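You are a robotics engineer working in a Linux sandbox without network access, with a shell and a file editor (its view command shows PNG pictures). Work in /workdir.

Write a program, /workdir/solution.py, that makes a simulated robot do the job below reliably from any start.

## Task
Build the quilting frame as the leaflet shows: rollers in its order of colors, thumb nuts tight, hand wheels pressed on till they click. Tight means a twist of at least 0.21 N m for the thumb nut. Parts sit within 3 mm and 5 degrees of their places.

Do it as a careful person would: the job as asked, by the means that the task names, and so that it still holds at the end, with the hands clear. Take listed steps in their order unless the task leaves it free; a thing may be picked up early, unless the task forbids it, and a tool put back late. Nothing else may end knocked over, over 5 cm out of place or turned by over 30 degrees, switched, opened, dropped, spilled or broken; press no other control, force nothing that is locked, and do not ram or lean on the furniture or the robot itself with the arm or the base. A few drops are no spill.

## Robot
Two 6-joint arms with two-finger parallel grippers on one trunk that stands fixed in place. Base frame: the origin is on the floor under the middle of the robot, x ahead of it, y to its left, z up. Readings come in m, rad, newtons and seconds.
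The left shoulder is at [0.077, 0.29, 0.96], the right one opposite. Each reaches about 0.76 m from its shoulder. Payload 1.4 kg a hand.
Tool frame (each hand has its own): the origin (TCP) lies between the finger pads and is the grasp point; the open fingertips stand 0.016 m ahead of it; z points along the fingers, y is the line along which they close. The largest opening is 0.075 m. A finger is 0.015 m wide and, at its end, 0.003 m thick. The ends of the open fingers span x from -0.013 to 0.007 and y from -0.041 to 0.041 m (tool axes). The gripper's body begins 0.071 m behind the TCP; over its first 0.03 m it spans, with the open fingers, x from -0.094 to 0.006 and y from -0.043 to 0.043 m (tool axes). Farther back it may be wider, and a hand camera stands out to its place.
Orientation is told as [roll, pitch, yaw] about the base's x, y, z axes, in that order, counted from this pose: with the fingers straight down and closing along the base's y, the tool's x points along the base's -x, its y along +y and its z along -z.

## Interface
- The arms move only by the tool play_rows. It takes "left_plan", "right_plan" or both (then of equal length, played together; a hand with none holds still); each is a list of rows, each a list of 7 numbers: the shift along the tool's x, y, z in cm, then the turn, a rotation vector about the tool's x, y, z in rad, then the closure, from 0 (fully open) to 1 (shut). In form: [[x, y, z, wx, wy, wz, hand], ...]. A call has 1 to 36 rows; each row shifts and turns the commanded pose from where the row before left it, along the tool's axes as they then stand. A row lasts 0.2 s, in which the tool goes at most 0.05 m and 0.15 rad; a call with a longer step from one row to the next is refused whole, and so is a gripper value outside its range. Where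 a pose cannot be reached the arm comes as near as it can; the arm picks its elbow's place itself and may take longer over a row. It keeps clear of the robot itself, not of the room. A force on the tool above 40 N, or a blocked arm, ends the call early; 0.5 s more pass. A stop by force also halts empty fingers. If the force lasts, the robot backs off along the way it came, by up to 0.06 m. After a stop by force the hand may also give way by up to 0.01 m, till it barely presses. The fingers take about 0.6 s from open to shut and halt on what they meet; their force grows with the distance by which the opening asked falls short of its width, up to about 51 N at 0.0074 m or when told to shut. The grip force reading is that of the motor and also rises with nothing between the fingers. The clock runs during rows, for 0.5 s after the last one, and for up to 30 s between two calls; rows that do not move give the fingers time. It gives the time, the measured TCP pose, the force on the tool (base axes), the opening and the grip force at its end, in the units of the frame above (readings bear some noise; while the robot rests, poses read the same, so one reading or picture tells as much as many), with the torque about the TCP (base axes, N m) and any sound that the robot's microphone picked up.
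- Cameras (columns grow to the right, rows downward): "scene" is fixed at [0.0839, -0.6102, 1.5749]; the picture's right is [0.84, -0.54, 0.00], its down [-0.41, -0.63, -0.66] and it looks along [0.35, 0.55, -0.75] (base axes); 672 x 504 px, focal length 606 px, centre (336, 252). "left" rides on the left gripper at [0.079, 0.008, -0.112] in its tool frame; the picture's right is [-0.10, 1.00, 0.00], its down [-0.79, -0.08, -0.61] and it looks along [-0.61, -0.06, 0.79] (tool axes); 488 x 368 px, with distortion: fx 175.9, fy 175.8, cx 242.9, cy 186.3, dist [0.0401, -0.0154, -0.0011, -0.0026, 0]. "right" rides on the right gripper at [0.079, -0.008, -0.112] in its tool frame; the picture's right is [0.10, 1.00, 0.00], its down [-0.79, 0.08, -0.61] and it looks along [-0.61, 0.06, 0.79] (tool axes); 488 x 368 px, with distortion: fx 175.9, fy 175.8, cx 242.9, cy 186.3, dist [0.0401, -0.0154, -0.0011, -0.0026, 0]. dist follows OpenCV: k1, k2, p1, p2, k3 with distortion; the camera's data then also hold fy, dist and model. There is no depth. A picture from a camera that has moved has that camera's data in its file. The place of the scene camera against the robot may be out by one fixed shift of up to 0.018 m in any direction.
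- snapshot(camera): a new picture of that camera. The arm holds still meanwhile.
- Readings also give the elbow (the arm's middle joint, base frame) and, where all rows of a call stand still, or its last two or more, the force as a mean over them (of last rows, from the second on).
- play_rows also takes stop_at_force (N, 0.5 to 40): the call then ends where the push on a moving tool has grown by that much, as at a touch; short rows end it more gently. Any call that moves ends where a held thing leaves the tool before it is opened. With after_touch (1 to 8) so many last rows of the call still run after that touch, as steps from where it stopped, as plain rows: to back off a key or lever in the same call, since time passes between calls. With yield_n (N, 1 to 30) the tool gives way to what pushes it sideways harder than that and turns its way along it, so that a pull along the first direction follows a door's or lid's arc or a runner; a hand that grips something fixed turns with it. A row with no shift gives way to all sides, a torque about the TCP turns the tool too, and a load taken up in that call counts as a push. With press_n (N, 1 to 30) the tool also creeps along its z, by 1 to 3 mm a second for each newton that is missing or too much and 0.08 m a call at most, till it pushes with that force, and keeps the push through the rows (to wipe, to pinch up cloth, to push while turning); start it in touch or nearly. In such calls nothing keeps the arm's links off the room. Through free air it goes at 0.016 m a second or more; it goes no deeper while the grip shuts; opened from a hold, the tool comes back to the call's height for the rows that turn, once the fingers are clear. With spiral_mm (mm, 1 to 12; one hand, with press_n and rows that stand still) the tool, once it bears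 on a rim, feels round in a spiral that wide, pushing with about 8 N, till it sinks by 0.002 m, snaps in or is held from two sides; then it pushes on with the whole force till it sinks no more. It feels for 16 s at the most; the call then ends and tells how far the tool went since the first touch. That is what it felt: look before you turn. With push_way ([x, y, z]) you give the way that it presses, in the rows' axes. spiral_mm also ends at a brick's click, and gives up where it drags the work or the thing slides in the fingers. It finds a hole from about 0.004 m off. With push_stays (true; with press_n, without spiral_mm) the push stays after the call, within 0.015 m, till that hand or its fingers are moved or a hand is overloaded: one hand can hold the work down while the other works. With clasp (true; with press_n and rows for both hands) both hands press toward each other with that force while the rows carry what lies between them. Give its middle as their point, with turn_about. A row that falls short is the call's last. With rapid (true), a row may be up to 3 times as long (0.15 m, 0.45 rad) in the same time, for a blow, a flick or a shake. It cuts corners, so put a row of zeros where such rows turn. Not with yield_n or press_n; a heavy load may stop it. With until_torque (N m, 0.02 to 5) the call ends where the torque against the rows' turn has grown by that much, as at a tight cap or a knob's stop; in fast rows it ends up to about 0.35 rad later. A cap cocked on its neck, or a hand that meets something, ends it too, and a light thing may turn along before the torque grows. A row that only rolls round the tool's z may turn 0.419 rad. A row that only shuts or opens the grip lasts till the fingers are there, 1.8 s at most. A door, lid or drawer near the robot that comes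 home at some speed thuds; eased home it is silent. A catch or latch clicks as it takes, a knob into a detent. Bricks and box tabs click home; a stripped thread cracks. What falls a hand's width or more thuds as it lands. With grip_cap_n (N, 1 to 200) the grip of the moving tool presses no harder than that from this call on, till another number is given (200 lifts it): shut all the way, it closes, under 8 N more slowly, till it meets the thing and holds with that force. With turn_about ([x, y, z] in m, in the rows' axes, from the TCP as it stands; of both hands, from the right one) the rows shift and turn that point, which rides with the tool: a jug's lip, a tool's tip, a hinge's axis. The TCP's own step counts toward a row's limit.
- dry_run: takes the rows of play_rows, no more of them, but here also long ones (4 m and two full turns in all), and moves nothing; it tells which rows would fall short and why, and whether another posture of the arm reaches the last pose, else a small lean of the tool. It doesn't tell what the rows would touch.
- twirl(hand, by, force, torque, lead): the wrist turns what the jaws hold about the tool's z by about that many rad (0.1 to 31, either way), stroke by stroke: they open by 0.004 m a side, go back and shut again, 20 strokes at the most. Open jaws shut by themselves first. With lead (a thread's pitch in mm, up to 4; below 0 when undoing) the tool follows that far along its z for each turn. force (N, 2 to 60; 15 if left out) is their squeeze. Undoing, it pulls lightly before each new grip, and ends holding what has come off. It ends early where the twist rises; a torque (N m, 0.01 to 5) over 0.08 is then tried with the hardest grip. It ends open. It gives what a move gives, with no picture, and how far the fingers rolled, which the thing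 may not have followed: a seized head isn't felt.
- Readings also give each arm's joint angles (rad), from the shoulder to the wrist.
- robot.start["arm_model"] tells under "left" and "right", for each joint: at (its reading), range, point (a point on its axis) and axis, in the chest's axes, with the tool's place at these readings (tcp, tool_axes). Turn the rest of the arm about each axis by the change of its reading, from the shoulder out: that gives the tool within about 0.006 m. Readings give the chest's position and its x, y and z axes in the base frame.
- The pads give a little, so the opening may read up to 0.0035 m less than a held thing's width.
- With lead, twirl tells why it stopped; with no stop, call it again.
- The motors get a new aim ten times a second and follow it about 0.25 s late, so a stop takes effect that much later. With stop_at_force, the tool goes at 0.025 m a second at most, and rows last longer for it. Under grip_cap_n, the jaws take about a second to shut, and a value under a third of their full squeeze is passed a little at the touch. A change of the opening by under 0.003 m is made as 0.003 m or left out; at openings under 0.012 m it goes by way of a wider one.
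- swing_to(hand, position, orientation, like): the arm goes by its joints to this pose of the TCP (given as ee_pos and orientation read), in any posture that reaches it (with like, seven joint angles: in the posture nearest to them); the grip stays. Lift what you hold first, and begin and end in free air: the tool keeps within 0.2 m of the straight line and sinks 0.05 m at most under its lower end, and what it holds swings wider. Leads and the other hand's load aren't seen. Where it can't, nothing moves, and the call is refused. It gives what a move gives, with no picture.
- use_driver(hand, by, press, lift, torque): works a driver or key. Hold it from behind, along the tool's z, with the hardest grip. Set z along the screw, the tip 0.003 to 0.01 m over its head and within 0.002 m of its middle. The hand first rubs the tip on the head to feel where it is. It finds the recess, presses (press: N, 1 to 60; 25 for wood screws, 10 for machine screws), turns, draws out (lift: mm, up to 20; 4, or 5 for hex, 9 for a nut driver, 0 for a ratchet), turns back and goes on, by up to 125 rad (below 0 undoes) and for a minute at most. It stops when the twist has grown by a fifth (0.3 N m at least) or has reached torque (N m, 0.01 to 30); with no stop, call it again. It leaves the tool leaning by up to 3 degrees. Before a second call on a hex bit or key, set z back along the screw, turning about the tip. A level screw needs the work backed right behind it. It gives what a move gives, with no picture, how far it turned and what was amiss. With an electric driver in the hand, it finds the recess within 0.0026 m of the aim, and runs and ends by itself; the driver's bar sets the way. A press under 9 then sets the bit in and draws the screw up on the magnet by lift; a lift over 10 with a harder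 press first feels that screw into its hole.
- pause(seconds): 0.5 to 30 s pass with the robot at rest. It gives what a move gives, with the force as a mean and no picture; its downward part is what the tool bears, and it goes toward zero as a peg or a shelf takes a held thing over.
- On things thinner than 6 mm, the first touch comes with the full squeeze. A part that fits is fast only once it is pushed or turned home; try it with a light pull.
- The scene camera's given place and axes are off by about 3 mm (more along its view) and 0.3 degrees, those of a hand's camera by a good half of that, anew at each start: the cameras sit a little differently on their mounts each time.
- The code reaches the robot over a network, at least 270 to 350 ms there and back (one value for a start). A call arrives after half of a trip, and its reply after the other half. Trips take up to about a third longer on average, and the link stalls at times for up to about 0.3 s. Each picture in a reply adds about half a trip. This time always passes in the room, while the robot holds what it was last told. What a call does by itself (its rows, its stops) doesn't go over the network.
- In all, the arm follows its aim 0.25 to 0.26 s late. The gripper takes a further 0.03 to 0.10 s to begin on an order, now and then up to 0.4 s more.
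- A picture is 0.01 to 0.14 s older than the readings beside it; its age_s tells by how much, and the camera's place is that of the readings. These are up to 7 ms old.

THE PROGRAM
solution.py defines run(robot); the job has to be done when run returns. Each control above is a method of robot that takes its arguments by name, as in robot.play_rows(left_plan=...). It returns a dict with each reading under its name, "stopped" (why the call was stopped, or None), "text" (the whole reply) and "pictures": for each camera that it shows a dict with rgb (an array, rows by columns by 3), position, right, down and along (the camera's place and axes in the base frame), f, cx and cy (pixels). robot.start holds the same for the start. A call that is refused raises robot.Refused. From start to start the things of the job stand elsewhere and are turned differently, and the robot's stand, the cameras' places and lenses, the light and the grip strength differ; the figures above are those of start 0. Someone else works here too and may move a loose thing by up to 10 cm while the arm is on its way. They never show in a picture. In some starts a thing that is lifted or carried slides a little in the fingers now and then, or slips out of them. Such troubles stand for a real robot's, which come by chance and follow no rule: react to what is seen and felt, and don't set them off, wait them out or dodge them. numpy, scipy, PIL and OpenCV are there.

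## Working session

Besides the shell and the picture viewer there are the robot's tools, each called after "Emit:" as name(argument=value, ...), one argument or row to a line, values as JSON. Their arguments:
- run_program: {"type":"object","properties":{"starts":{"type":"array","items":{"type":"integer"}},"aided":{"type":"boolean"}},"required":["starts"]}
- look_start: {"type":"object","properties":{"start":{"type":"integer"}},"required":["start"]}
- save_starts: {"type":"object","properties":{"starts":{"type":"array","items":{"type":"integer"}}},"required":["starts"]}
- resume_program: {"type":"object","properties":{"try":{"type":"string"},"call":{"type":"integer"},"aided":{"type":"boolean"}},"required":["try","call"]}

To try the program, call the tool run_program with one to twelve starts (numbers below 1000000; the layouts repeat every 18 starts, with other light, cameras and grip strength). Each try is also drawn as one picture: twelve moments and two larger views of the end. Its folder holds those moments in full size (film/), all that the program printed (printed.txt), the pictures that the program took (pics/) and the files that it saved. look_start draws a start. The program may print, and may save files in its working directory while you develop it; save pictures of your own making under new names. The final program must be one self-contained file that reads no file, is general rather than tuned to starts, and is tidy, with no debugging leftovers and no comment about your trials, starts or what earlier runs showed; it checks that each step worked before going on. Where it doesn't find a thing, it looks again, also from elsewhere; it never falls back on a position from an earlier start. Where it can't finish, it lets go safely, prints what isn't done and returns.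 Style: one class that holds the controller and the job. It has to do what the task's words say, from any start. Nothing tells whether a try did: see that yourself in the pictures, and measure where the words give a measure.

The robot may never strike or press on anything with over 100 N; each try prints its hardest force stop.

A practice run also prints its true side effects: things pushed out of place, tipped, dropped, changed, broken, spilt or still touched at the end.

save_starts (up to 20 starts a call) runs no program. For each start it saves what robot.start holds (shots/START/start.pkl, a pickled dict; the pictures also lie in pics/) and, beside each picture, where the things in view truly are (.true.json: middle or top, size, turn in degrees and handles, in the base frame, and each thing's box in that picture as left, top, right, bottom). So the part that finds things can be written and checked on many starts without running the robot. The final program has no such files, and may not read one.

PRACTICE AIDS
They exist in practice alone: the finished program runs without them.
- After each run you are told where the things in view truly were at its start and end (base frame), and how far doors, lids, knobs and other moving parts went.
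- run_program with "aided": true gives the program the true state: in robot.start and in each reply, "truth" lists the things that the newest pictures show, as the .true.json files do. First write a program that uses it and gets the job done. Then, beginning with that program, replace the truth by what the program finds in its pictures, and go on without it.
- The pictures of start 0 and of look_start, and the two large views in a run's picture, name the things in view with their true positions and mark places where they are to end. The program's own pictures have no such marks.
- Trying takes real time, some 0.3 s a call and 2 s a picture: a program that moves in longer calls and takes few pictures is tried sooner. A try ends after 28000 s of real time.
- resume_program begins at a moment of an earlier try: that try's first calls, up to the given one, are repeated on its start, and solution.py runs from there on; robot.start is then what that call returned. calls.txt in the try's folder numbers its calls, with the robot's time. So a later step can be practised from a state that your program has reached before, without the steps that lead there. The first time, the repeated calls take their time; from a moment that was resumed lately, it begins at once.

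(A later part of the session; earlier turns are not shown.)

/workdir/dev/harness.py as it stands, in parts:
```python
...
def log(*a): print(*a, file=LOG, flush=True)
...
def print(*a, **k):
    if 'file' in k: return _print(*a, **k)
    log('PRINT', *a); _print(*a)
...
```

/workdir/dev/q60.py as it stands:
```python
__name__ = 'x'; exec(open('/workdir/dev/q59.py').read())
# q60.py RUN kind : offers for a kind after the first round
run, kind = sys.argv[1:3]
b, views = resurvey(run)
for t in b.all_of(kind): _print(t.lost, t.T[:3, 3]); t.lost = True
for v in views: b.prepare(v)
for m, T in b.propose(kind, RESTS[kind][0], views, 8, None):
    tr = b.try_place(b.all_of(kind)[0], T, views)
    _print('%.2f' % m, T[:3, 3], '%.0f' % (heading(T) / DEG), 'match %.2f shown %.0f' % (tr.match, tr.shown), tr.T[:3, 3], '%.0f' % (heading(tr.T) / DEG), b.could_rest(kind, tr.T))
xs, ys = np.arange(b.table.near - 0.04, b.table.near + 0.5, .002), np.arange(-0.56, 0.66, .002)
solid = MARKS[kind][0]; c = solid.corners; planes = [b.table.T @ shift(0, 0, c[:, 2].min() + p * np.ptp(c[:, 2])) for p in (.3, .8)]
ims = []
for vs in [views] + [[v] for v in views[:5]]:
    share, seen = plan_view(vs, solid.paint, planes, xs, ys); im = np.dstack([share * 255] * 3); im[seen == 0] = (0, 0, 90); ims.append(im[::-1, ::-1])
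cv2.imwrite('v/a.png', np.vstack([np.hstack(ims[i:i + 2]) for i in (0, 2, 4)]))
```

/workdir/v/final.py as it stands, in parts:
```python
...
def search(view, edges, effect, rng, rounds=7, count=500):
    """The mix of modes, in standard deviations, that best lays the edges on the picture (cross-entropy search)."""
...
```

```bash
cd /workdir; cat src/j_fit.py
```

```text
    # ------------------------------------------------------------ fitting parts

    def fetch(self, fitting):
        """Takes the handiest part for the fitting, by way of the table if no grasp serves both there and here."""
        for _ in range(6):
            base, things = self.pose(self.base), self.loose(fitting.kind)
            things = [thing for thing in things if thing.parent is self.base] or things
            goal, rise = base @ fitting.goal, base[:3, :3] @ fitting.rise
            if not things:
                raise Trouble(f"no {fitting.kind} is to be found")
            plans = [self.plan_carry(t.kind, self.pose(t), goal, rise, self.obstacles([t]), self.arms.values())
                     for t in things]
            plan, thing = max(zip(plans, things), key=lambda pair: pair[0].merit)
            if plan.merit < 0.3:
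                stop = max((self.plan_stopover(t, goal, rise) for t in things), key=lambda stop: stop.merit)
                if stop.merit > (plan.merit + 0.1 if plan.merit > 0.15 else 0.1):
                    self.take(stop.thing, stop.plan)
                    self.set_down(stop.plan.arm, stop.drop @ stop.plan.goal, stop.rest @ stop.plan.goal)
                    continue
            if plan.merit > 0.15:
                self.take(thing, plan)
                return plan
            if not any(self.drag(t) for t in things):
                break
        raise Trouble(f"the {fitting.kind} lies where no hand can take it")

    def seat_near(self, thing, within):
        """The open fitting, if any, whose part would sit within this distance of the thing, and that part's pose."""
        reach = 0.8 * SIZES[thing.kind] * (thing.kind not in ROUND)
        probes = [(-reach, 0, 0), (reach, 0, 0), (0, 0, 0.015 * (thing.kind not in COLORS))]
        actual = apply(inv(self.pose(self.base)) @ self.pose(thing), probes)
        for fitting in itertools.chain(*self.stages):
            for rest in fitting.rest @ TWINS[fitting.kind]:
                if fitting.kind == thing.kind and not fitting.thing and norm(apply(rest, probes) - actual).max() < within:
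                    return fitting, rest
        return None

    def out_of_seat(self, thing, fitting, pose):
        """How far the farther end of a part stands back from this pose on its way in."""
        ends = np.outer((-1, 1), (SIZES[thing.kind] * 0.8 * (SIZES[thing.kind] > 0.05), 0, 0))
        actual = inv(self.pose(self.base)) @ self.pose(thing)
        return np.max((apply(actual, ends) - apply(pose, ends)) @ fitting.way)

    def check_frame(self, view):
        """Makes sure that the frame is where it is believed to be; in doubt the fixed camera has the last word."""
        def evidence():
            return sum((part.match - 0.3) * part.shown for part in self.frame_parts() if not part.lost)

        if evidence() < -6:
            for part in self.frame_parts():
                self.loosen(part, (spread(8, 3) if part is self.base else spread(0.8, 0.2)) * RESTING)
            self.study(view)
        if evidence() < -6:
            self.look()
            self.say("FRAME DOUBT", evidence())  # DEV
            self.base.lost = evidence() < 15
        if self.base.lost:
            raise Trouble("the frame is no longer in its place")

    def feel_in(self, arm, way):
        """Lets the held part feel its way onto a stud or a journal whose tip it bears on."""
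        push = self.reading(arm)[:3, :3].T @ -way
        self.note(self.robot.play_rows(**{arm.name + "_plan": [[0] * 6 + [1]] * 3}, press_n=4, spiral_mm=6,
                                       push_way=push.tolist()))
        arm.command, arm.trips, arm.bias = self.reading(arm), 0, np.zeros(6)
        self.look_at_held(arm)

    def follows(self, thing, fitting, pose):
        """Whether the held part has come as far as this pose on its way in, and not gone by beside it."""
        offset = gap(inv(self.pose(self.base)) @ self.pose(thing), pose)[:3]
        beside = thing.kind in ROUND and norm(np.cross(offset, fitting.way)) > 0.005
        return not beside and self.out_of_seat(thing, fitting, pose) < (0.003 if thing.kind == "wheel" else 0.0055)

    def insert(self, arm, fitting, twin):
        """Lines the held part up and leads it along its steps; where it catches, feels for the way in or aims aside.

        The camera judges the distance along the pads worst, so the aim is varied along them first.
        """
        thing, miss = arm.held, np.eye(4)

        def target(pose):
            return self.tool_for(arm, self.pose(self.base) @ miss @ pose @ twin)

        self.travel(arm, target(fitting.approach[0]))
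        for along, across in MISSES if thing.kind == "washer" else MISSES[:5]:
            self.check_frame(self.look_at_held(arm, 1.5, far=True))
            ahead = unit(np.cross(fitting.way, (inv(self.pose(self.base)) @ self.pose(arm.tool))[:3, Y]))
            miss = shift(*(along * ahead + across * np.cross(fitting.way, ahead)) * (2.4 if thing.kind in ROUND else 1.2) * MM)
            way = self.pose(self.base)[:3, :3] @ fitting.way
            arm.way_out = way * (fitting.entry + 0.035)
            for pose in fitting.approach[1:]:
                self.steer(arm, target(pose), learning=0.4)
            self.look_at_held(arm, 0.3)
            self.steer(arm, target(fitting.steps[0]), learning=0.4)
            for _ in range(4):
                self.steer(arm, target(fitting.steps[1]), learning=0.4)
                if norm(np.cross(gap(self.pose(arm.tool), target(fitting.steps[1]))[:3], way)) < 0.6 * MM:
                    break
            for i, pose in enumerate(fitting.steps[2:], 2):
                self.steer(arm, target(pose))
                if i in (4, len(fitting.steps) - 1):
                    self.look_at_held(arm, 0.5)
                if not self.follows(thing, fitting, pose @ twin):
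                    break
            else:
                return
            print(f"The {thing.kind} catches on its way in.")
            if thing.kind in ("nut", "wheel"):
                self.feel_in(arm, way)
                if self.follows(thing, fitting, fitting.steps[-1] @ twin):
                    return
            self.glide(arm, target(fitting.approach[0]), pace=0.008)
        raise Trouble(f"the {thing.kind} does not go in")

    def close_up(self, fitting):
        """Pushes the cheek under a rail's seat inward, and with it the rollers, whose ends would be in the rail's way."""
        cheek = min(self.all_of("cheek"), key=lambda thing: norm(gap(thing.T, fitting.seat)[:3]))
        T = self.pose(cheek)
        plan = self.plan_carry("cheek", T, T, HOVER * UP, self.obstacles([cheek]), self.arms.values(), free=True)
        if plan.merit < 0.2:
            return
        arm, inward = plan.arm, unit(gap(self.pose(self.base), T)[:3] * (1, 1, 0))
        self.park(self.other(arm))
        self.reach_for(cheek, plan)
        self.set_jaws([(arm, 0)])
        push = self.strain(arm, self.pose(arm.tool)[:3, 3], 4.5 * inward)
        self.play([(arm, [arm.angles + push])], pace=0.004, still=2)
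        self.relax([arm])
        self.set_jaws([(arm, jaws_for(plan.grasp, GRASP_GAP))])
        self.withdraw([arm])
        self.loosen(self.base, spread(2, 0.7) * RESTING)
        self.check_frame(self.look(arm))

    def put(self, fitting):
        """Fetches a part, puts it in its place and checks that it sits there."""
        if fitting.kind == "rail":
            self.close_up(fitting)
        plan = self.fetch(fitting)
        arm, thing = plan.arm, plan.arm.held
        with self.trying(arm, self.tool_for(arm, self.pose(self.base) @ fitting.goal @ plan.goal)):
            (self.press_wheel if fitting.kind == "wheel" else self.insert)(arm, fitting, plan.goal)
        self.release(arm, self.base, self.pose(self.base) @ fitting.rest @ plan.goal)
        self.confirm(arm, thing, fitting, fitting.rest @ plan.goal)

    def confirm(self, arm, thing, fitting, rest):
        """Makes sure that the part sits in its place, by a second look from elsewhere if the first leaves doubt."""
        for attempt in range(3):
            self.attach(thing, self.base, spread(1.5, 1.5), self.pose(self.base) @ rest)
            view = self.snap(arm) if arm and not attempt else self.view_of(self.pose(thing)[:3, 3], distance=0.22)
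            there = self.painted(self.study(view), thing) + thing.match > 0.8
            self.seated = self.out_of_seat(thing, fitting, rest), thing.match, thing.shown, self.painted(view, thing)  # DEV
            if there and self.out_of_seat(thing, fitting, rest) < 0.003:
                self.attach(thing, self.base, spread(0.6, 0.3) * RESTING, self.pose(self.base) @ rest)
                thing.seat, thing.left, fitting.thing = fitting.seat, THREAD, thing
                return
        thing.lost = not there
        raise Trouble(f"the {thing.kind} does not sit in its place")

    # ------------------------------------------------------------ thumb nuts

    def plan_strokes(self, seat, bodies=None):
        """The arm and grasp that turn a nut best, and the angles at which a stroke begins and ends."""
        plans = []
        for arm in self.arms.values():
            merits = self.rate(arm, "nut", seat, LOW_HOVER * UP, TURNING_GAP, bodies)
            for merit, grasp in zip(merits, GRASPS["nut"]):
                length, first = longest_run(merit > 0.55)
                plans.append(Bag(arm=arm, grasp=grasp, merit=min(length / 18, 1) * (1 - 2 * grasp.cost),
                                 begin=(first + length - 1) * 10 * DEG, end=first * 10 * DEG))
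        return max(plans, key=lambda plan: plan.merit)

    def swing(self, nut, plan, first, last, drag=(0, 0, 0), **options):
        """Turns the hand about the nut from one angle to another, and meanwhile shifts it by the drag."""
        count = int(abs(last - first) / 0.13) + 1
        axis = self.pose(self.base) @ shift(*nut.T[:3, 3])
        tools = between(axis, shift(*drag) @ axis, count) @ turn(Z, np.linspace(first, last, count + 1)[1:]) @ plan.grasp.pose
        self.play([(plan.arm, self.angles_for(plan.arm, tools) + plan.arm.bias)], still=1, **options)

    def stroke(self, nut, plan, drag):
        """Grips the nut, turns it as far as the hand or the nut will go and lets go; gives the angle and if it stalled."""
        arm = plan.arm
        self.set_jaws([(arm, 0)])
        if not self.grips(arm):
            raise Trouble("the fingers miss a nut")
        held = inv(self.pose(arm.tool)) @ self.pose(nut)
        ahead = nut.left - (plan.begin - plan.end) / (2 * np.pi) * PITCH
        self.swing(nut, plan, plan.begin, plan.end, drag - MM * UP, pace=0.04 if ahead > 0.4 * PITCH else 0.01,
                   until_torque=1.7 * TIGHT)
        stalled = "torque" in self.halt
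        moved = gap(self.pose(arm.tool) @ held, self.pose(nut))  # DEV
        turned = (0.5 - heading(inv(self.pose(nut)) @ self.pose(arm.tool) @ held)) % (2 * np.pi) - 0.5
        nut.left -= turned / (2 * np.pi) * PITCH
        nut.T[2, 3] = nut.seat[2, 3] + max(nut.left, 0)
        self.loosen(self.base, spread(2, 0.7) * RESTING)
        self.say("  stroke turned %.2f left %.2f" % (turned, nut.left * 1e3), stalled, self.reply[arm.name + "_wrist_torque"], "drag", drag * 1e3, "moved", moved[:3] * 1e3)  # DEV
        self.set_jaws([(arm, jaws_for(plan.grasp, TURNING_GAP))])
        return turned, stalled

    def tighten(self, nut):
        """Runs the nut down its thread till it twice withstands well over the twist that is asked.

        The loose frame creeps under the strokes, so each is aimed afresh and draws it back toward where it stood.
        """
        plan = self.plan_strokes(self.pose(self.base) @ nut.seat, self.obstacles([nut]))
        if plan.begin - plan.end < 35 * DEG:
            raise Trouble("no hand has room to turn a nut")
        plan.start = turn(Z, plan.begin - heading(nut.T))
        arm, stalls, nut.left = plan.arm, 0, max(nut.left, 0)
        self.park(self.other(arm))
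        self.reach_for(nut, plan, LOW_HOVER)
        anchor, pull = self.pose(nut)[:3, 3], np.zeros(3)
        while nut.left > -THREAD:
            crept = (self.pose(nut)[:3, 3] - anchor) * (1, 1, 0)
            pull = np.clip(pull - 0.25 * crept, -0.003, 0.003)
            turned, stalled = self.stroke(nut, plan, np.clip(pull - 0.5 * crept, -0.005, 0.005))
            stalls = stalls + 1 if stalled and turned < 0.7 else int(stalled)
            if stalls == 2:
                break
            self.swing(nut, plan, plan.begin - turned, plan.begin)
            self.check_frame(self.look(arm))
            start = self.pose(nut) @ plan.start @ plan.grasp.pose
            self.steer(arm, start)
            if norm(gap(self.pose(arm.tool), start)[:3]) > 0.007:
                self.withdraw([arm])
                self.reach_for(nut, plan, LOW_HOVER)
        self.withdraw([arm])
        self.check_frame(self.look(arm))
        if stalls < 2 or nut.left > 2 * PITCH:
            raise Trouble("a nut does not go down its thread")

    # ------------------------------------------------------------ hand wheels

    def plan_backing(self, arm, base, fitting, bodies):
        """The best merit and pose on the frame for shut fingers that bear on a roller's end, across from its wheel."""
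        end = shift(fitting.seat[0, 3], SHORT_END, AXLE_HEIGHT) @ turn(X, -90 * DEG)
        poses = (end @ TWINS["wheel"] @ BACKING[:, None]).reshape(-1, 4, 4)
        merit = self.judge(arm, base @ shift(0, 0.008, 0) @ poses, base[:3, :3] @ RIGHT * -0.03, 0, bodies)
        return merit.max(), poses[merit.argmax()]

    def back_roller(self, arm, fitting):
        """Sets the hand against the roller as a backing, if it gets there; gives its pose on the frame."""
        base = self.pose(self.base)
        merit, pose = self.plan_backing(arm, base, fitting, self.obstacles())
        if merit < 0.15:
            return None
        self.travel(arm, base @ shift(0, 0.03, 0) @ pose, 0)
        arm.way_out = base[:3, :3] @ RIGHT * -0.03
        for out in (0.012, 0.005, 0.002):
            self.check_frame(self.look(arm))
            self.steer(arm, self.pose(self.base) @ shift(0, out, 0) @ pose)
        return pose

    def press_wheel(self, arm, fitting, twin):
        """Presses the held wheel on, harder and harder, while the other hand pushes back as hard.

        The arms give way, so about two thirds of the force asked arrives. The two last pushes are brisk, since the
        robot would end a slow one at 40 N.
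        """
        helper, wheel = self.other(arm), arm.held
        self.travel(arm, self.tool_for(arm, self.pose(self.base) @ fitting.approach[0] @ twin))
        backing = self.back_roller(helper, fitting)
        self.insert(arm, fitting, twin)
        self.heard = ""
        for force in (8, 15, 21, 27, 32, 36, 40, 44, 48, 52, 68, 84):
            base = self.pose(self.base)
            push = -force * base[:3, :3] @ fitting.way
            goal = self.tool_for(arm, base @ fitting.seat @ twin)
            courses = [(arm, [self.angles_for(arm, goal) + self.strain(arm, self.pose(wheel)[:3, 3], push)])]
            if backing is not None:
                tip = apply(base, (fitting.seat[0, 3], SHORT_END, AXLE_HEIGHT))
                courses.append((helper, [self.angles_for(helper, base @ backing) + self.strain(helper, tip, -push)]))
            self.play(courses, pace=0.003 if force < 60 else 0.045, still=2)
            self.say("press", force, "out %.1f" % (1e3 * self.out_of_seat(wheel, fitting, fitting.seat @ twin)), self.reply["right_ft_force"], self.reply["left_ft_force"], (gap(self.pose(arm.tool), goal) * U).round(1), backing is not None and (gap(self.pose(helper.tool), base @ backing) * U).round(1))  # DEV
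            clicked = "snap" in self.heard or "click" in self.heard
            if clicked or norm(gap(self.pose(arm.tool), goal)[:3]) > 0.012 + 0.0002 * force:
                break
        self.relax([arm, helper])
        self.loosen(self.base, spread(2, 0.7) * RESTING)
        self.withdraw([helper])
        self.look_at_held(arm)
        if not clicked:
            raise Trouble("the wheel does not click")

    # ------------------------------------------------------------ the whole job

    def lose(self, arm):
        """Takes note that what the hand held has fallen."""
        self.attach(arm.held, None, SLACK)
        arm.held.lost, arm.held = True, None

    def free_hands(self):
        """Gets both hands out of the work."""
        for arm in self.arms.values():
            if arm.held and not self.grips(arm):
                self.lose(arm)
            if not arm.held and arm.closure == 1:
                self.relax([arm])
                self.set_jaws([(arm, arm.opening + 2 * RELEASE_GAP)])
            self.withdraw([arm])

    def empty_hands(self):
        for arm in self.arms.values():
            if arm.held:
                self.park(self.other(arm))
                self.put_aside(arm)

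    def put_aside(self, arm):
        """Lays what the hand holds on the table nearby, upright if the grasp allows."""
        thing = arm.held
        drops, rests, tolls = self.free_places(thing, DROPS.get(thing.kind, []))
        away, beside = (norm((rests - self.pose(t))[:, :3, 3]) for t in (thing, self.base))
        tolls = tolls + 0.3 * away + 0.4 * (rests[:, 2, 2] < 0.9) + 0.5 * (beside < 0.22)
        drops, rests = ((poses[:, None] @ TWINS[thing.kind]).reshape(-1, 4, 4) for poses in (drops, rests))
        tools, tolls = self.tool_for(arm, drops), np.repeat(tolls, len(TWINS[thing.kind]))
        likely = np.argsort(tolls - self.judge(arm, tools, HOVER * UP))[:600]
        merit = np.min([self.judge(arm, tools[likely], HOVER * UP, jaws_for(arm.grasp, spare), self.obstacles())
                        for spare in (0, RELEASE_GAP)], 0)
        best = likely[np.argmax(merit - tolls[likely] - (merit < 0.15))]
        if merit.max() < 0.1 or tolls[best] > 5:
            raise Trouble(f"there is no place to put the {thing.kind} down")
        with self.trying(arm, tools[best]):
            self.set_down(arm, drops[best], rests[best])
        self.look_closely(thing)

    def find_fallen(self, thing, views, area):
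        """Looks for a part in any way that it may lie on the table or the frame, or on its way into a seat."""
        kind, base = thing.kind, self.pose(self.base)
        rests = [(rest, area) for rest in RESTS[kind]]
        hints = [base @ pose for fitting in itertools.chain(*self.stages) if fitting.kind == kind and not fitting.thing
                 for pose in (fitting.rest, *fitting.steps[4::2])]
        if kind != "base" and not self.base.lost:
            rests += [(shift(0, 0, height) @ rest, (base, (0.125, 0.135))) for height in FLOORS[1:] for rest in LIES[kind]]
        self.find([thing], views, rests, hints, RESTING if kind == "base" else 1, spare=2)

    def find_holders(self, views):
        """Fits the strip and the cradle afresh, and looks for them if the pictures do not show them near their places."""
        for holder in self.all_of("strip", "cradle"):
            trial = self.try_place(holder, holder.T, views)
            if holder.lost or trial.shown > 60 and trial.match < 0.25:
                holder.lost = True
                self.find([holder], views, [(RESTS[holder.kind][0], None)])
            elif trial.match > 0.45:
                self.attach(holder, None, spread(1.5, 0.7) * RESTING, trial.T)

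    def look_closely(self, thing):
        """Checks a part from two sides and close by; only so does a nut or a wheel show which way up it lies."""
        kind, found = thing.kind, self.pose(thing)
        points = apply(found, SKINS[kind])
        views = [self.view_of(points.mean(0), yaw, 0.22) for yaw in (-0.7, 0.7)]
        thing.lost = True
        views = [self.study(view) for view in views + [self.snap()]]
        trials = [self.try_place(thing, found, views, RESTING if kind == "base" else 1)]
        sunk = max(TABLE - apply(trials[0].T, SKINS[kind])[:, 2].min(), 0) * (kind != "base")
        trials[0].T = shift(0, 0, sunk) @ trials[0].T
        if kind in ROUND:
            trials[0].match -= 0.1 + 60 * sunk
            floors = {min(FLOORS, key=lambda height: abs(TABLE + height - points[:, 2].min()))}
            if kind == "washer" and max(floors) < CHEEK_TOP:
                floors |= {0, PLATE_TOP, RIB_TOP}
            for floor, rest in itertools.product(floors, LIES[kind]):
                for T in turn(Z, np.arange(0, 360, 30 if abs(rest[2, 2]) < 0.9 else 360) * DEG) @ rest:
                    middle = np.mean(points - apply(T, SKINS[kind]), 0)
                    trials.append(self.try_place(thing, shift(*middle[:2], TABLE + floor) @ T, views))
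        best = max(trials, key=lambda trial: trial.match)
        self.say("CLOSELY", kind, best.T[:3, 3], best.T[2, :3], "%.2f first %.2f shown %.0f" % (best.match, trials[0].match, best.shown))  # DEV
        if best.match > 0.35:
            self.attach(thing, None, 0.3 * ROUGH[kind] * RESTING, best.T)
            thing.lost = False
        return views

    def find_again(self, thing):
        """Looks for a lost thing, first round the place where it was last and then all over the table."""
        views, last = [], self.pose(thing)[:3, 3]
        for depth in (None, 0.19, 0.12) if last[2] > TABLE - 0.01 else (0.19, 0.12, 0.26):
            area = None if depth else (shift(*last), 0.16 + SIZES[thing.kind])
            if area:
                fresh = [self.view_of(np.r_[last[:2], TABLE], yaw) for yaw in (-0.5, 0.5)]
                for arm in self.arms.values():
                    self.park(arm)
                fresh.append(self.snap())
            else:
                fresh = self.sweep(depth, self.rng.uniform(-30, 30, 6))
            views += [self.study(view) for view in fresh]
            self.find_holders(views)
            for attempt in range(3):
                if attempt < 2:
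                    self.find_fallen(thing, views, area)
                else:
                    self.search_for(thing.kind, views)
                if not thing.lost:
                    views += self.look_closely(thing)
                    if not thing.lost:
                        return

    def take_stock(self, thing):
        """Notes if a part that was found again lies on the frame, or has even dropped into its seat."""
        local = inv(self.pose(self.base)) @ self.pose(thing)
        if np.abs(local[:2, 3]).max() < 0.14 and local[2, 3] > BOARD_TOP / 2:
            self.attach(thing, self.base, spread(1, 1))
        seat = self.seat_near(thing, 0.003)
        if seat and thing.kind != "wheel":
            self.confirm(None, thing, *seat)

    def recover(self):
        self.free_hands()
        if self.base.lost:
            self.find_again(self.base)
        if self.base.lost:
            raise Trouble("the frame is not to be found")
        self.empty_hands()
        for thing in self.things:
            if thing.lost and thing.kind in PARTS:
                self.find_again(thing)
                if not thing.lost:
                    self.take_stock(thing)

    def persist(self, action, *arguments, tries=7):
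        """Does a step; after a mishap it puts things in order and tries again."""
        for attempt in range(tries):
            try:
                if attempt:
                    self.recover()
                return action(*arguments)
            except Trouble as trouble:
                print(f"Mishap: {trouble}.")
                if attempt == tries - 1:
                    raise

    def arrange(self, stage):
        """Slides the frame to where the stage is easy; the last stage is done at its first place if may be."""
        for thing in self.loose(stage[-1].kind):
            if self.handiness(thing, self.pose(thing)) < 0.3:
                self.drag(thing)
        self.slide_frame(self.best_stand(stage, self.home if stage is self.stages[-1] else self.pose(self.base)))

    def install(self, fitting):
        if fitting.thing is None:
            self.put(fitting)
        if fitting.kind == "nut":
            self.tighten(fitting.thing)
        fitting.done = True

    def clear_hands(self):
        self.free_hands()
        self.empty_hands()
        for arm in self.arms.values():
            self.park(arm)

    def assemble(self):
        if not self.stages:
            self.survey()
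        for stage in self.stages:
            if stage is not self.stages[0] and not any(fitting.done for fitting in stage):
                self.persist(self.arrange, stage)
            for fitting in stage:
                if not fitting.done:
                    self.persist(self.install, fitting)

    def build(self):
        """Does the job, leaves the hands clear whatever comes of it, and tells what is not done."""
        for part in (self.assemble, self.clear_hands):
            try:
                if part == self.assemble or self.table:
                    part()
            except (Trouble, self.robot.Refused) as trouble:
                print(f"Giving up: {trouble}.")
        missing = [fitting.kind for stage in self.stages for fitting in stage if not fitting.done]
        if self.stages and not missing:
            print("The quilting frame is built.")
        else:
            print(f"Not done: {', '.join(missing) or 'all of the frame'}.")
```

```bash
cd /workdir; cat dev/q59.py; ls runs/035_start132 | head -30; grep -n "Mishap\|SURVEY\|survey\|CK\|ck_" runs/035_start132/log.txt | head -20; time python3 dev/q60.py 035_start132 orange
```

```text
exec(open('/workdir/dev/rp.py').read())
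# q59.py RUN... : the first round of the survey again, from the recorded pictures
ROUNDS = 3
def resurvey(run):
    old = load(f'runs/{run}/ck_survey.pkl'); known = [(t.kind, t.T.copy()) for t in old.things if not t.lost]
    b = load(f'runs/{run}/ck_survey.pkl'); r = Replay(run, 0)
    scenes = [n for n in sorted(r.pics) if r.by[n][2]['camera'] == 'scene']
    b.restore(b.untaught[0], b.untaught[1].copy()); b.nodes = b.nodes[:len(b.untaught[0])]; b.things = []; b.table = b.base = None; b.stages = []
    for a in b.arms.values(): a.play = np.zeros(6)
    scenes = [n for n in scenes if n <= old.robot.n][:ROUNDS + 1]; views = views_of(b, run, 1, scenes[-1]); state = Bag(sweeps=0)
    def sweep(depth, yaws):
        state.sweeps += 1
        if state.sweeps > 1: _print('   hunches', [(t.kind, t.hunch.round(3)) for t in b.things if t.lost and t.hunch is not None])
        if state.sweeps >= len(scenes): raise Done()
        return [v for v in views if scenes[state.sweeps - 1] < v.n <= scenes[state.sweeps]]
    def view_of(*a, **k): return views[0]
    b.snap, b.sweep, b.view_of, b.checkpoint = (lambda: views[0]), sweep, view_of, (lambda n: 0)
    t0 = time.time(); done = True
    try: b.survey()
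    except Done: done = False
    lf = b.all_of('leaflet')[0]
    L = int(run.split('start')[1]) % 18
    truth = [t for f in glob.glob(f'shots/{L}/pics/*.true.json') for t in json.load(open(f))['things']] + [t for n in r.pics if n <= scenes[1] for t in r.by[n][3].get('truth') or []]
    known = [true_pose(t) for t in truth]
    def miss(t, g=0): return min([t.T[:3, 3] - g - T[:3, 3] for k, T in known if k == t.kind] + [np.ones(3)], key=norm)
    found = [t for t in b.things if not t.lost and t.kind in PARTS]
    g = np.median([miss(t) for t in found if t.kind not in COLORS], 0)
    wrong = [(t.kind, t.T[:2, 3].round(3), round(1e3 * norm(miss(t, g)))) for t in found if norm(miss(t, g)) > (.015 if t.kind in COLORS else .005) and not (t.kind == 'nut' and norm(miss(t, g)) > .04)]
    _print(run, 'layout', L, 'leaflet', ((lf.T[:2, 3] - g[:2]) * 1e3).round(), '%.1f' % (heading(lf.T) / DEG), 'lost', [t.kind for t in b.things if t.lost and not (done and t is lf)], 'wrong', wrong, '%.0fs' % (time.time() - t0), flush=True)
    return b, views
if __name__ == '__main__':
    for run in sys.argv[1:]:
        try: resurvey(run)
        except Exception as e: _print(run, "layout 99 ERROR", repr(e)[:200], flush=True)
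calls.txt
ck_k1.pkl
ck_k2.pkl
ck_lost1030.pkl
ck_lost1133.pkl
ck_lost1229.pkl
ck_lost1326.pkl
ck_lost1423.pkl
ck_lost1516.pkl
ck_lost1526.pkl
ck_lost157.pkl
ck_lost1612.pkl
ck_lost1680.pkl
ck_lost1767.pkl
ck_lost1854.pkl
ck_lost1941.pkl
ck_lost2036.pkl
ck_lost2133.pkl
ck_lost216.pkl
ck_lost2197.pkl
ck_lost2284.pkl
ck_lost2380.pkl
ck_lost2477.pkl
ck_lost2565.pkl
ck_lost2652.pkl
ck_lost2713.pkl
ck_lost276.pkl
ck_lost2794.pkl
ck_lost2854.pkl
ck_lost2917.pkl
1:CK None
238:[74 t=254 w=606] CHECKPOINT survey
302:[125 t=385 w=745] CHECKPOINT k1
342:[157 t=450 w=828] CHECKPOINT k2
346:PRINT Mishap: no orange is to be found.
347:[157 t=450 w=834] CHECKPOINT lost157
379:[216 t=663 w=1132] CHECKPOINT lost216
412:[276 t=904 w=1417] CHECKPOINT lost276
451:[345 t=1189 w=1711] CHECKPOINT lost345
486:[409 t=1404 w=1980] CHECKPOINT lost409
521:[477 t=1652 w=2210] CHECKPOINT lost477
559:[553 t=1935 w=2476] CHECKPOINT lost553
600:[637 t=2238 w=2749] CHECKPOINT lost637
645:PRINT Mishap: no orange is to be found.
646:[729 t=2579 w=3062] CHECKPOINT lost729
691:[825 t=2944 w=3412] CHECKPOINT lost825
744:[927 t=3312 w=3827] CHECKPOINT lost927
789:[1030 t=3760 w=4232] CHECKPOINT lost1030
838:[1133 t=4150 w=4549] CHECKPOINT lost1133
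883:[1229 t=4485 w=4858] CHECKPOINT lost1229
   hunches [('orange', array([0.587, 0.153, 0.76 ])), ('white', array([ 0.717, -0.498,  0.76 ])), ('strip', array([ 0.717, -0.202,  0.74 ]))]
   hunches [('orange', array([0.588, 0.151, 0.76 ])), ('white', array([ 0.719, -0.492,  0.76 ])), ('strip', array([0.533, 0.398, 0.74 ])), ('nut', array([ 0.593, -0.188,  0.74 ]))]
035_start132 layout 6 leaflet [688. -75.] -0.0 lost ['orange', 'cradle', 'white', 'strip', 'wheel', 'wheel', 'washer', 'washer', 'washer', 'washer'] wrong [] 80s
True [0. 0. 0.]
0.12 [0.585 0.205 0.76 ] 0 match 0.09 shown 263 [0.585 0.205 0.76 ] 0 False
0.12 [0.588 0.151 0.76 ] 0 match 0.34 shown 430 [0.588 0.151 0.76 ] -2 False
0.11 [ 0.489 -0.209  0.76 ] 0 match 0.20 shown 193 [ 0.489 -0.209  0.76 ] 0 False
0.11 [ 0.489 -0.275  0.76 ] 6 match 0.21 shown 99 [ 0.489 -0.273  0.76 ] 7 False
0.10 [0.525 0.067 0.76 ] 177 match 0.17 shown 462 [0.525 0.067 0.76 ] 177 False
0.10 [0.453 0.007 0.76 ] 84 match 0.30 shown 433 [0.453 0.007 0.76 ] 84 False
0.09 [0.345 0.406 0.76 ] 75 match 0.12 shown 60 [0.345 0.406 0.76 ] 75 False
0.09 [ 0.642 -0.098  0.76 ] 84 match 0.34 shown 213 [ 0.641 -0.099  0.76 ] 85 False[ WARN:0@85.199] global loadsave.cpp:1063 imwrite_ Unsupported depth image for selected encoder is fallbacked to CV_8U.

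real	1m26.064s
user	1m53.171s
sys	0m0.831s
```

```bash
cd /workdir; cat dev/q61.py; python3 dev/q61.py 035_start132 035_start131 2>&1 | tail -40; ls runs/035_start132/pics | head -30; sed -n 1,40p src/b_shapes.py
```

```text
exec(open('/workdir/dev/rp.py').read())
# q61.py RUN... : the tones of the paints against the table's, for each camera
names = list(PAINTS)
for run in sys.argv[1:]:
    b = load(f'runs/{run}/ck_survey.pkl'); r = Replay(run, 0)
    scenes = [n for n in sorted(r.pics) if r.by[n][2]['camera'] == 'scene']
    views = views_of(b, run, 1, scenes[1]); per = {}
    for v in views[:-1]:
        b.study(v)
        with b.as_in(v): bodies = b.bodies_in(v, [])
        grid = np.stack(np.meshgrid(*(np.arange(0, n, 2) for n in v.size)), -1)
        _, body, paint, normal = cast(v.T[:3, 3], rays(v, grid.reshape(-1, 2).astype(float)), bodies)
        P = paint.reshape(grid.shape[:2]); t = v.tone[::2, ::2]; rgb = v.rgb[::2, ::2]
        core = lambda k: cv2.erode(np.uint8(P == PAINT[k]), np.ones((3, 3))) > 0
        d = _.reshape(P.shape); W = v.T[:3, 3] + rays(v, grid.astype(float)) * d[..., None]; W = apply(inv(b.table.T), W.reshape(-1, 3)).reshape(W.shape)
        tb = core('table') & (np.abs(W[..., 1]) < .42) & (W[..., 0] < .72)
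        ref = np.median(t[tb], 0); cam = v.arm.name if v.arm else 'scene'
        per.setdefault(cam, {}).setdefault('ref', []).append(ref[None]); per[cam].setdefault('rgb', []).append(rgb[tb][::50])
        for k in ('pine', 'beech', 'walnut', 'black', 'red', 'tape'): per[cam].setdefault(k, []).append(t[core(k)] - ref)
    for cam, d in per.items():
        _print(run, cam.ljust(5), ' '.join('%s %s' % (k, ','.join(('%.0f' if k == 'rgb' else '%.2f') % x for x in np.median(np.vstack(a), 0))) for k, a in d.items() if len(np.vstack(a)) > 5), flush=True)
035_start132 scene rgb 102,93,85 pine 0.06,0.29,0.55 beech 0.00,0.45,0.65 walnut -0.17,0.42,0.48 black -0.30,0.10,0.12 red -0.22,1.34,0.74 tape -0.05,0.30,1.45
035_start132 right rgb 92,90,86 pine 0.04,0.33,0.59 beech -0.18,0.48,0.69 walnut -0.22,0.45,0.51 black -0.31,0.11,0.13 tape -0.04,0.34,1.66
035_start132 left  rgb 253,76,32 pine 0.03,-0.30,0.33 beech -0.33,0.60,0.87 walnut -0.39,0.66,0.49 red -0.30,1.25,0.49 tape -0.03,-0.61,1.23
035_start131 scene rgb 105,105,105 pine -0.04,0.35,0.60 beech -0.23,0.47,0.69 walnut -0.26,0.47,0.55 black -0.38,0.09,0.11
035_start131 right rgb 119,127,131 pine -0.00,0.34,0.60 beech -0.17,0.47,0.67 walnut -0.25,0.44,0.49 black -0.35,0.11,0.14 red -0.31,1.24,0.66 tape -0.04,0.35,1.65
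035_start131 left  rgb 112,112,112 pine -0.04,0.33,0.58 beech -0.35,0.51,0.75 walnut -0.49,0.39,0.40 black -0.51,0.09,0.10 red -0.23,1.30,0.70 tape 0.00,0.34,1.51
000_left.json
000_left.png
000_right.json
000_right.png
000_scene.json
000_scene.png
001_scene.json
001_scene.png
005_right.json
005_right.png
007_right.json
007_right.png
010_right.json
010_right.png
015_left.json
015_left.png
017_left.json
017_left.png
020_left.json
020_left.png
021_scene.json
021_scene.png
024_left.json
024_left.png
029_right.json
029_right.png
034_left.json
034_left.png
036_left.json
036_left.png
# ---------------------------------------------------------------- shapes

# The tone of each paint against the table's, and how widely it scatters.
PAINTS = {
    "table": ((0, 0, 0), (0.12, 0.03, 0.035)),
    "pine": ((0.01, 0.32, 0.58), (0.13, 0.04, 0.06)),
    "beech": ((-0.1, 0.475, 0.69), (0.17, 0.05, 0.09)),
    "walnut": ((-0.24, 0.44, 0.48), (0.11, 0.06, 0.09)),
    "tape": ((-0.04, 0.33, 1.5), (0.12, 0.06, 0.3)),
    "zinc": ((-0.05, 0.15, 0.25), (0.08, 0.05, 0.07)),
    "black": ((-0.37, 0.11, 0.13), (0.13, 0.05, 0.07)),
    "red": ((-0.27, 1.2, 0.68), (0.12, 0.22, 0.15)),
    "orange": ((-0.28, 1.15, 2.0), (0.16, 0.22, 0.45)),
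    "white": ((0.14, 0.15, 0.24), (0.09, 0.03, 0.045)),
    "blue": ((-0.26, -0.53, -0.6), (0.14, 0.14, 0.14)),
    "hole": ((-0.7, 0.55, 0.6), (0.15, 0.15, 0.25)),
    "steel": None, "unknown": None, "robot": None,
}
PAINT = {name: i for i, name in enumerate(PAINTS)}
INKS = {"orange": (-0.35, 0.77, 0.7), "white": (-0.09, 0.03, 0.09), "blue": (-0.42, -0.09, -0.27)}
COLORS = tuple(INKS)
ROUND = ("washer", "nut", "wheel")

BOARD_TOP, STUD_TOP = 0.018, 0.105
STUD_X, STUD_Y = 0.093, 0.1
CHEEK_HEIGHT, RAIL_HEIGHT, WASHER_HEIGHT, NUT_HEIGHT, WHEEL_HEIGHT = 0.055, 0.014, 0.002, 0.017, 0.018
HUB = 0.006
NOTCHES, NOTCH_DEPTH = (-0.058, 0, 0.058), 0.0125
JOURNAL, LONG_END, SHORT_END = 0.006, -0.125, 0.1122
SLOTS, CRADLE_AXIS, PLATE_TOP, RIB_TOP = (-0.052, 0, 0.052), 0.02, 0.005, 0.015
LEAFLET_WIDTH, LEAFLET_LENGTH, LEAFLET_LEAN = 0.4215, 0.304, 29.4 * DEG
STRIPES, STRIPE_MIDDLE = np.array([0.031, 0.0487, 0.0665]), -0.1


def hull(corners, paint):
    """A convex solid, without outline."""
    corners = np.array(corners, float)
    shell = ConvexHull(corners)
    planes = shell.equations[np.unique(shell.equations.round(5), axis=0, return_index=True)[1]]
    centre = (corners.min(0) + corners.max(0)) / 2
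```

View /workdir/v/a.png

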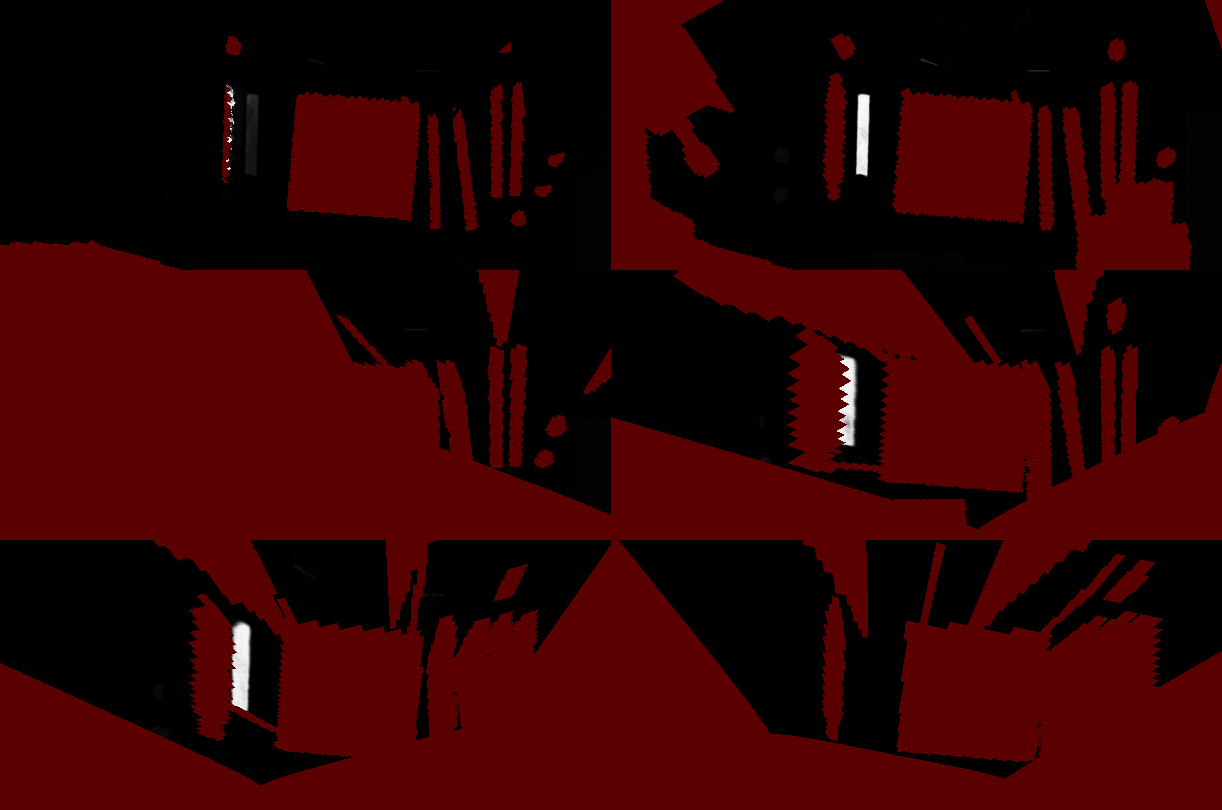

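```bash
cd /workdir; python3 -c "
import cv2,numpy as np
d='runs/035_start132/pics/'
ims=[cv2.resize(cv2.imread(d+f+'.png'),(488,368)) for f in ['000_left','015_left','017_left','020_left','010_right','021_scene']]
cv2.imwrite('v/a.png',np.vstack([np.hstack(ims[:3]),np.hstack(ims[3:])]))"; cat runs/035_start132/pics/015_left.json
```

```text
{"position": [0.3783, 0.1314, 0.986], "right": [0.2179, 0.9758, 0.0185], "down": [0.5254, -0.1332, 0.8403], "along": [0.8225, -0.1733, -0.5418], "f": 175.9, "cx": 242.9, "cy": 186.3, "fy": 175.8, "dist": [0.0401, -0.0154, -0.0011, -0.0026, 0], "model": "radial", "age_s": 0.018}
```

View /workdir/v/a.png

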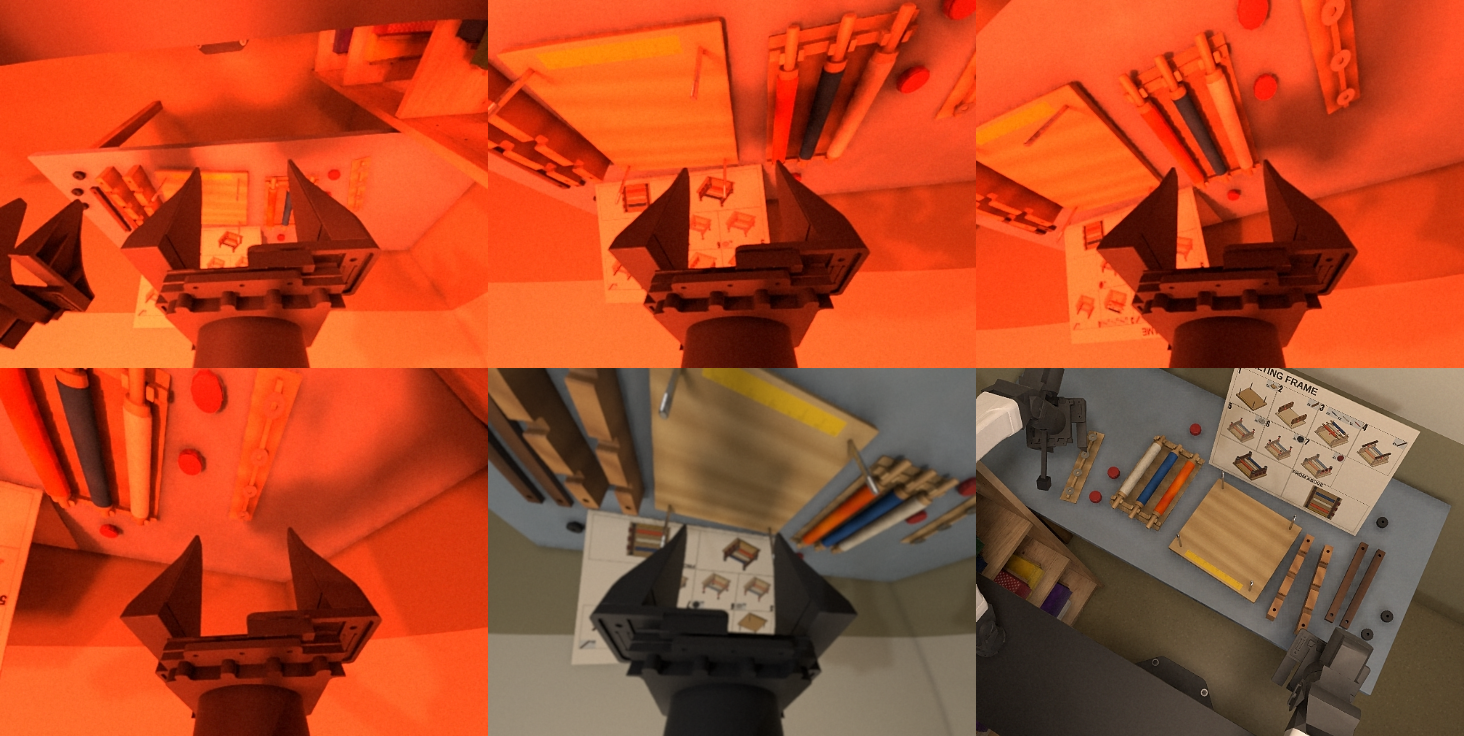

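```bash
cd /workdir; python3 -c "
import cv2,numpy as np,glob,re
seen={}
for f in glob.glob('runs/*/pics/000_*.png')+glob.glob('shots/*/pics/000_*.png')+glob.glob('shots/*/pics/*.png'):
    m=re.search(r'(?:start|shots/)(\d+)/pics/\d*_?(\w+)\.png',f)
    if not m or '033_' in f: continue
    k=(int(m[1]),m[2])
    if k in seen: continue
    im=cv2.imread(f)[...,::-1].astype(float); l=np.log(im+6)
    med=np.median(im.reshape(-1,3),0); d=np.median((l-l[...,1:2]).reshape(-1,3),0)
    seen[k]=(med,d,(im>250).mean((0,1)))
print(len(seen), len({k[0] for k in seen}))
rows=sorted(seen.items(),key=lambda kv:-max(abs(kv[1][1][0]-0.1),abs(kv[1][1][2]+0.2)))
for k,(med,d,s) in rows[:14]: print(k,med,d.round(2),s.round(2))
print('sat')
for k,(med,d,s) in sorted(seen.items(),key=lambda kv:-kv[1][2].max())[:8]: print(k,med,d.round(2),s.round(2))
print('dark')
for k,(med,d,s) in sorted(seen.items(),key=lambda kv:kv[1][0].mean())[:5]: print(k,med,d.round(2),s.round(2))
"; ls shots | wc -l
```

```text
303 101
(132, 'left') [252.  70.  22.] [ 1.2   0.   -0.92] [0.54 0.   0.  ]
(124, 'right') [80. 87. 75.] [-0.11  0.   -0.11] [0. 0. 0.]
(119, 'left') [66. 54. 36.] [ 0.17  0.   -0.37] [0. 0. 0.]
(79, 'scene') [82. 79. 68.] [ 0.04  0.   -0.04] [0. 0. 0.]
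(109, 'scene') [85. 84. 78.] [ 0.07  0.   -0.05] [0. 0. 0.]
(115, 'scene') [108.  99.  85.] [ 0.09  0.   -0.05] [0. 0. 0.]
(64, 'scene') [85. 81. 69.] [ 0.07  0.   -0.06] [0. 0. 0.]
(0, 'scene') [92. 87. 78.] [ 0.05  0.   -0.06] [0.01 0.   0.  ]
(109, 'left') [82. 71. 59.] [ 0.09  0.   -0.07] [0. 0. 0.]
(121, 'scene') [81. 77. 68.] [ 0.07  0.   -0.07] [0. 0. 0.]
(129, 'scene') [88. 86. 76.] [ 0.06  0.   -0.07] [0. 0. 0.]
(57, 'scene') [83. 77. 67.] [ 0.03  0.   -0.07] [0.   0.01 0.01]
(124, 'left') [113.  88.  60.] [ 0.23  0.   -0.26] [0.01 0.   0.  ]
(85, 'scene') [102. 101.  86.] [ 0.04  0.   -0.07] [0.03 0.02 0.02]
sat
(132, 'left') [252.  70.  22.] [ 1.2   0.   -0.92] [0.54 0.   0.  ]
(27, 'right') [157. 134.  98.] [ 0.11  0.   -0.18] [0.08 0.06 0.01]
(115, 'left') [139. 121.  95.] [ 0.09  0.   -0.15] [0.07 0.05 0.03]
(78, 'scene') [123. 112.  95.] [ 0.13  0.   -0.13] [0.07 0.06 0.06]
(133, 'scene') [115. 100.  76.] [ 0.16  0.   -0.14] [0.06 0.04 0.  ]
(7, 'left') [140. 122.  92.] [ 0.09  0.   -0.17] [0.05 0.03 0.01]
(52, 'scene') [105.  93.  73.] [ 0.12  0.   -0.16] [0.05 0.03 0.  ]
(55, 'scene') [110. 103.  91.] [ 0.11  0.   -0.08] [0.04 0.03 0.01]
dark
(119, 'left') [66. 54. 36.] [ 0.17  0.   -0.37] [0. 0. 0.]
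(17, 'scene') [62. 57. 48.] [ 0.06  0.   -0.12] [0. 0. 0.]
(122, 'right') [70. 60. 46.] [ 0.08  0.   -0.12] [0. 0. 0.]
(137, 'left') [74. 61. 46.] [ 0.1   0.   -0.18] [0. 0. 0.]
(110, 'scene') [71. 61. 51.] [ 0.12  0.   -0.1 ] [0. 0. 0.]
18
```

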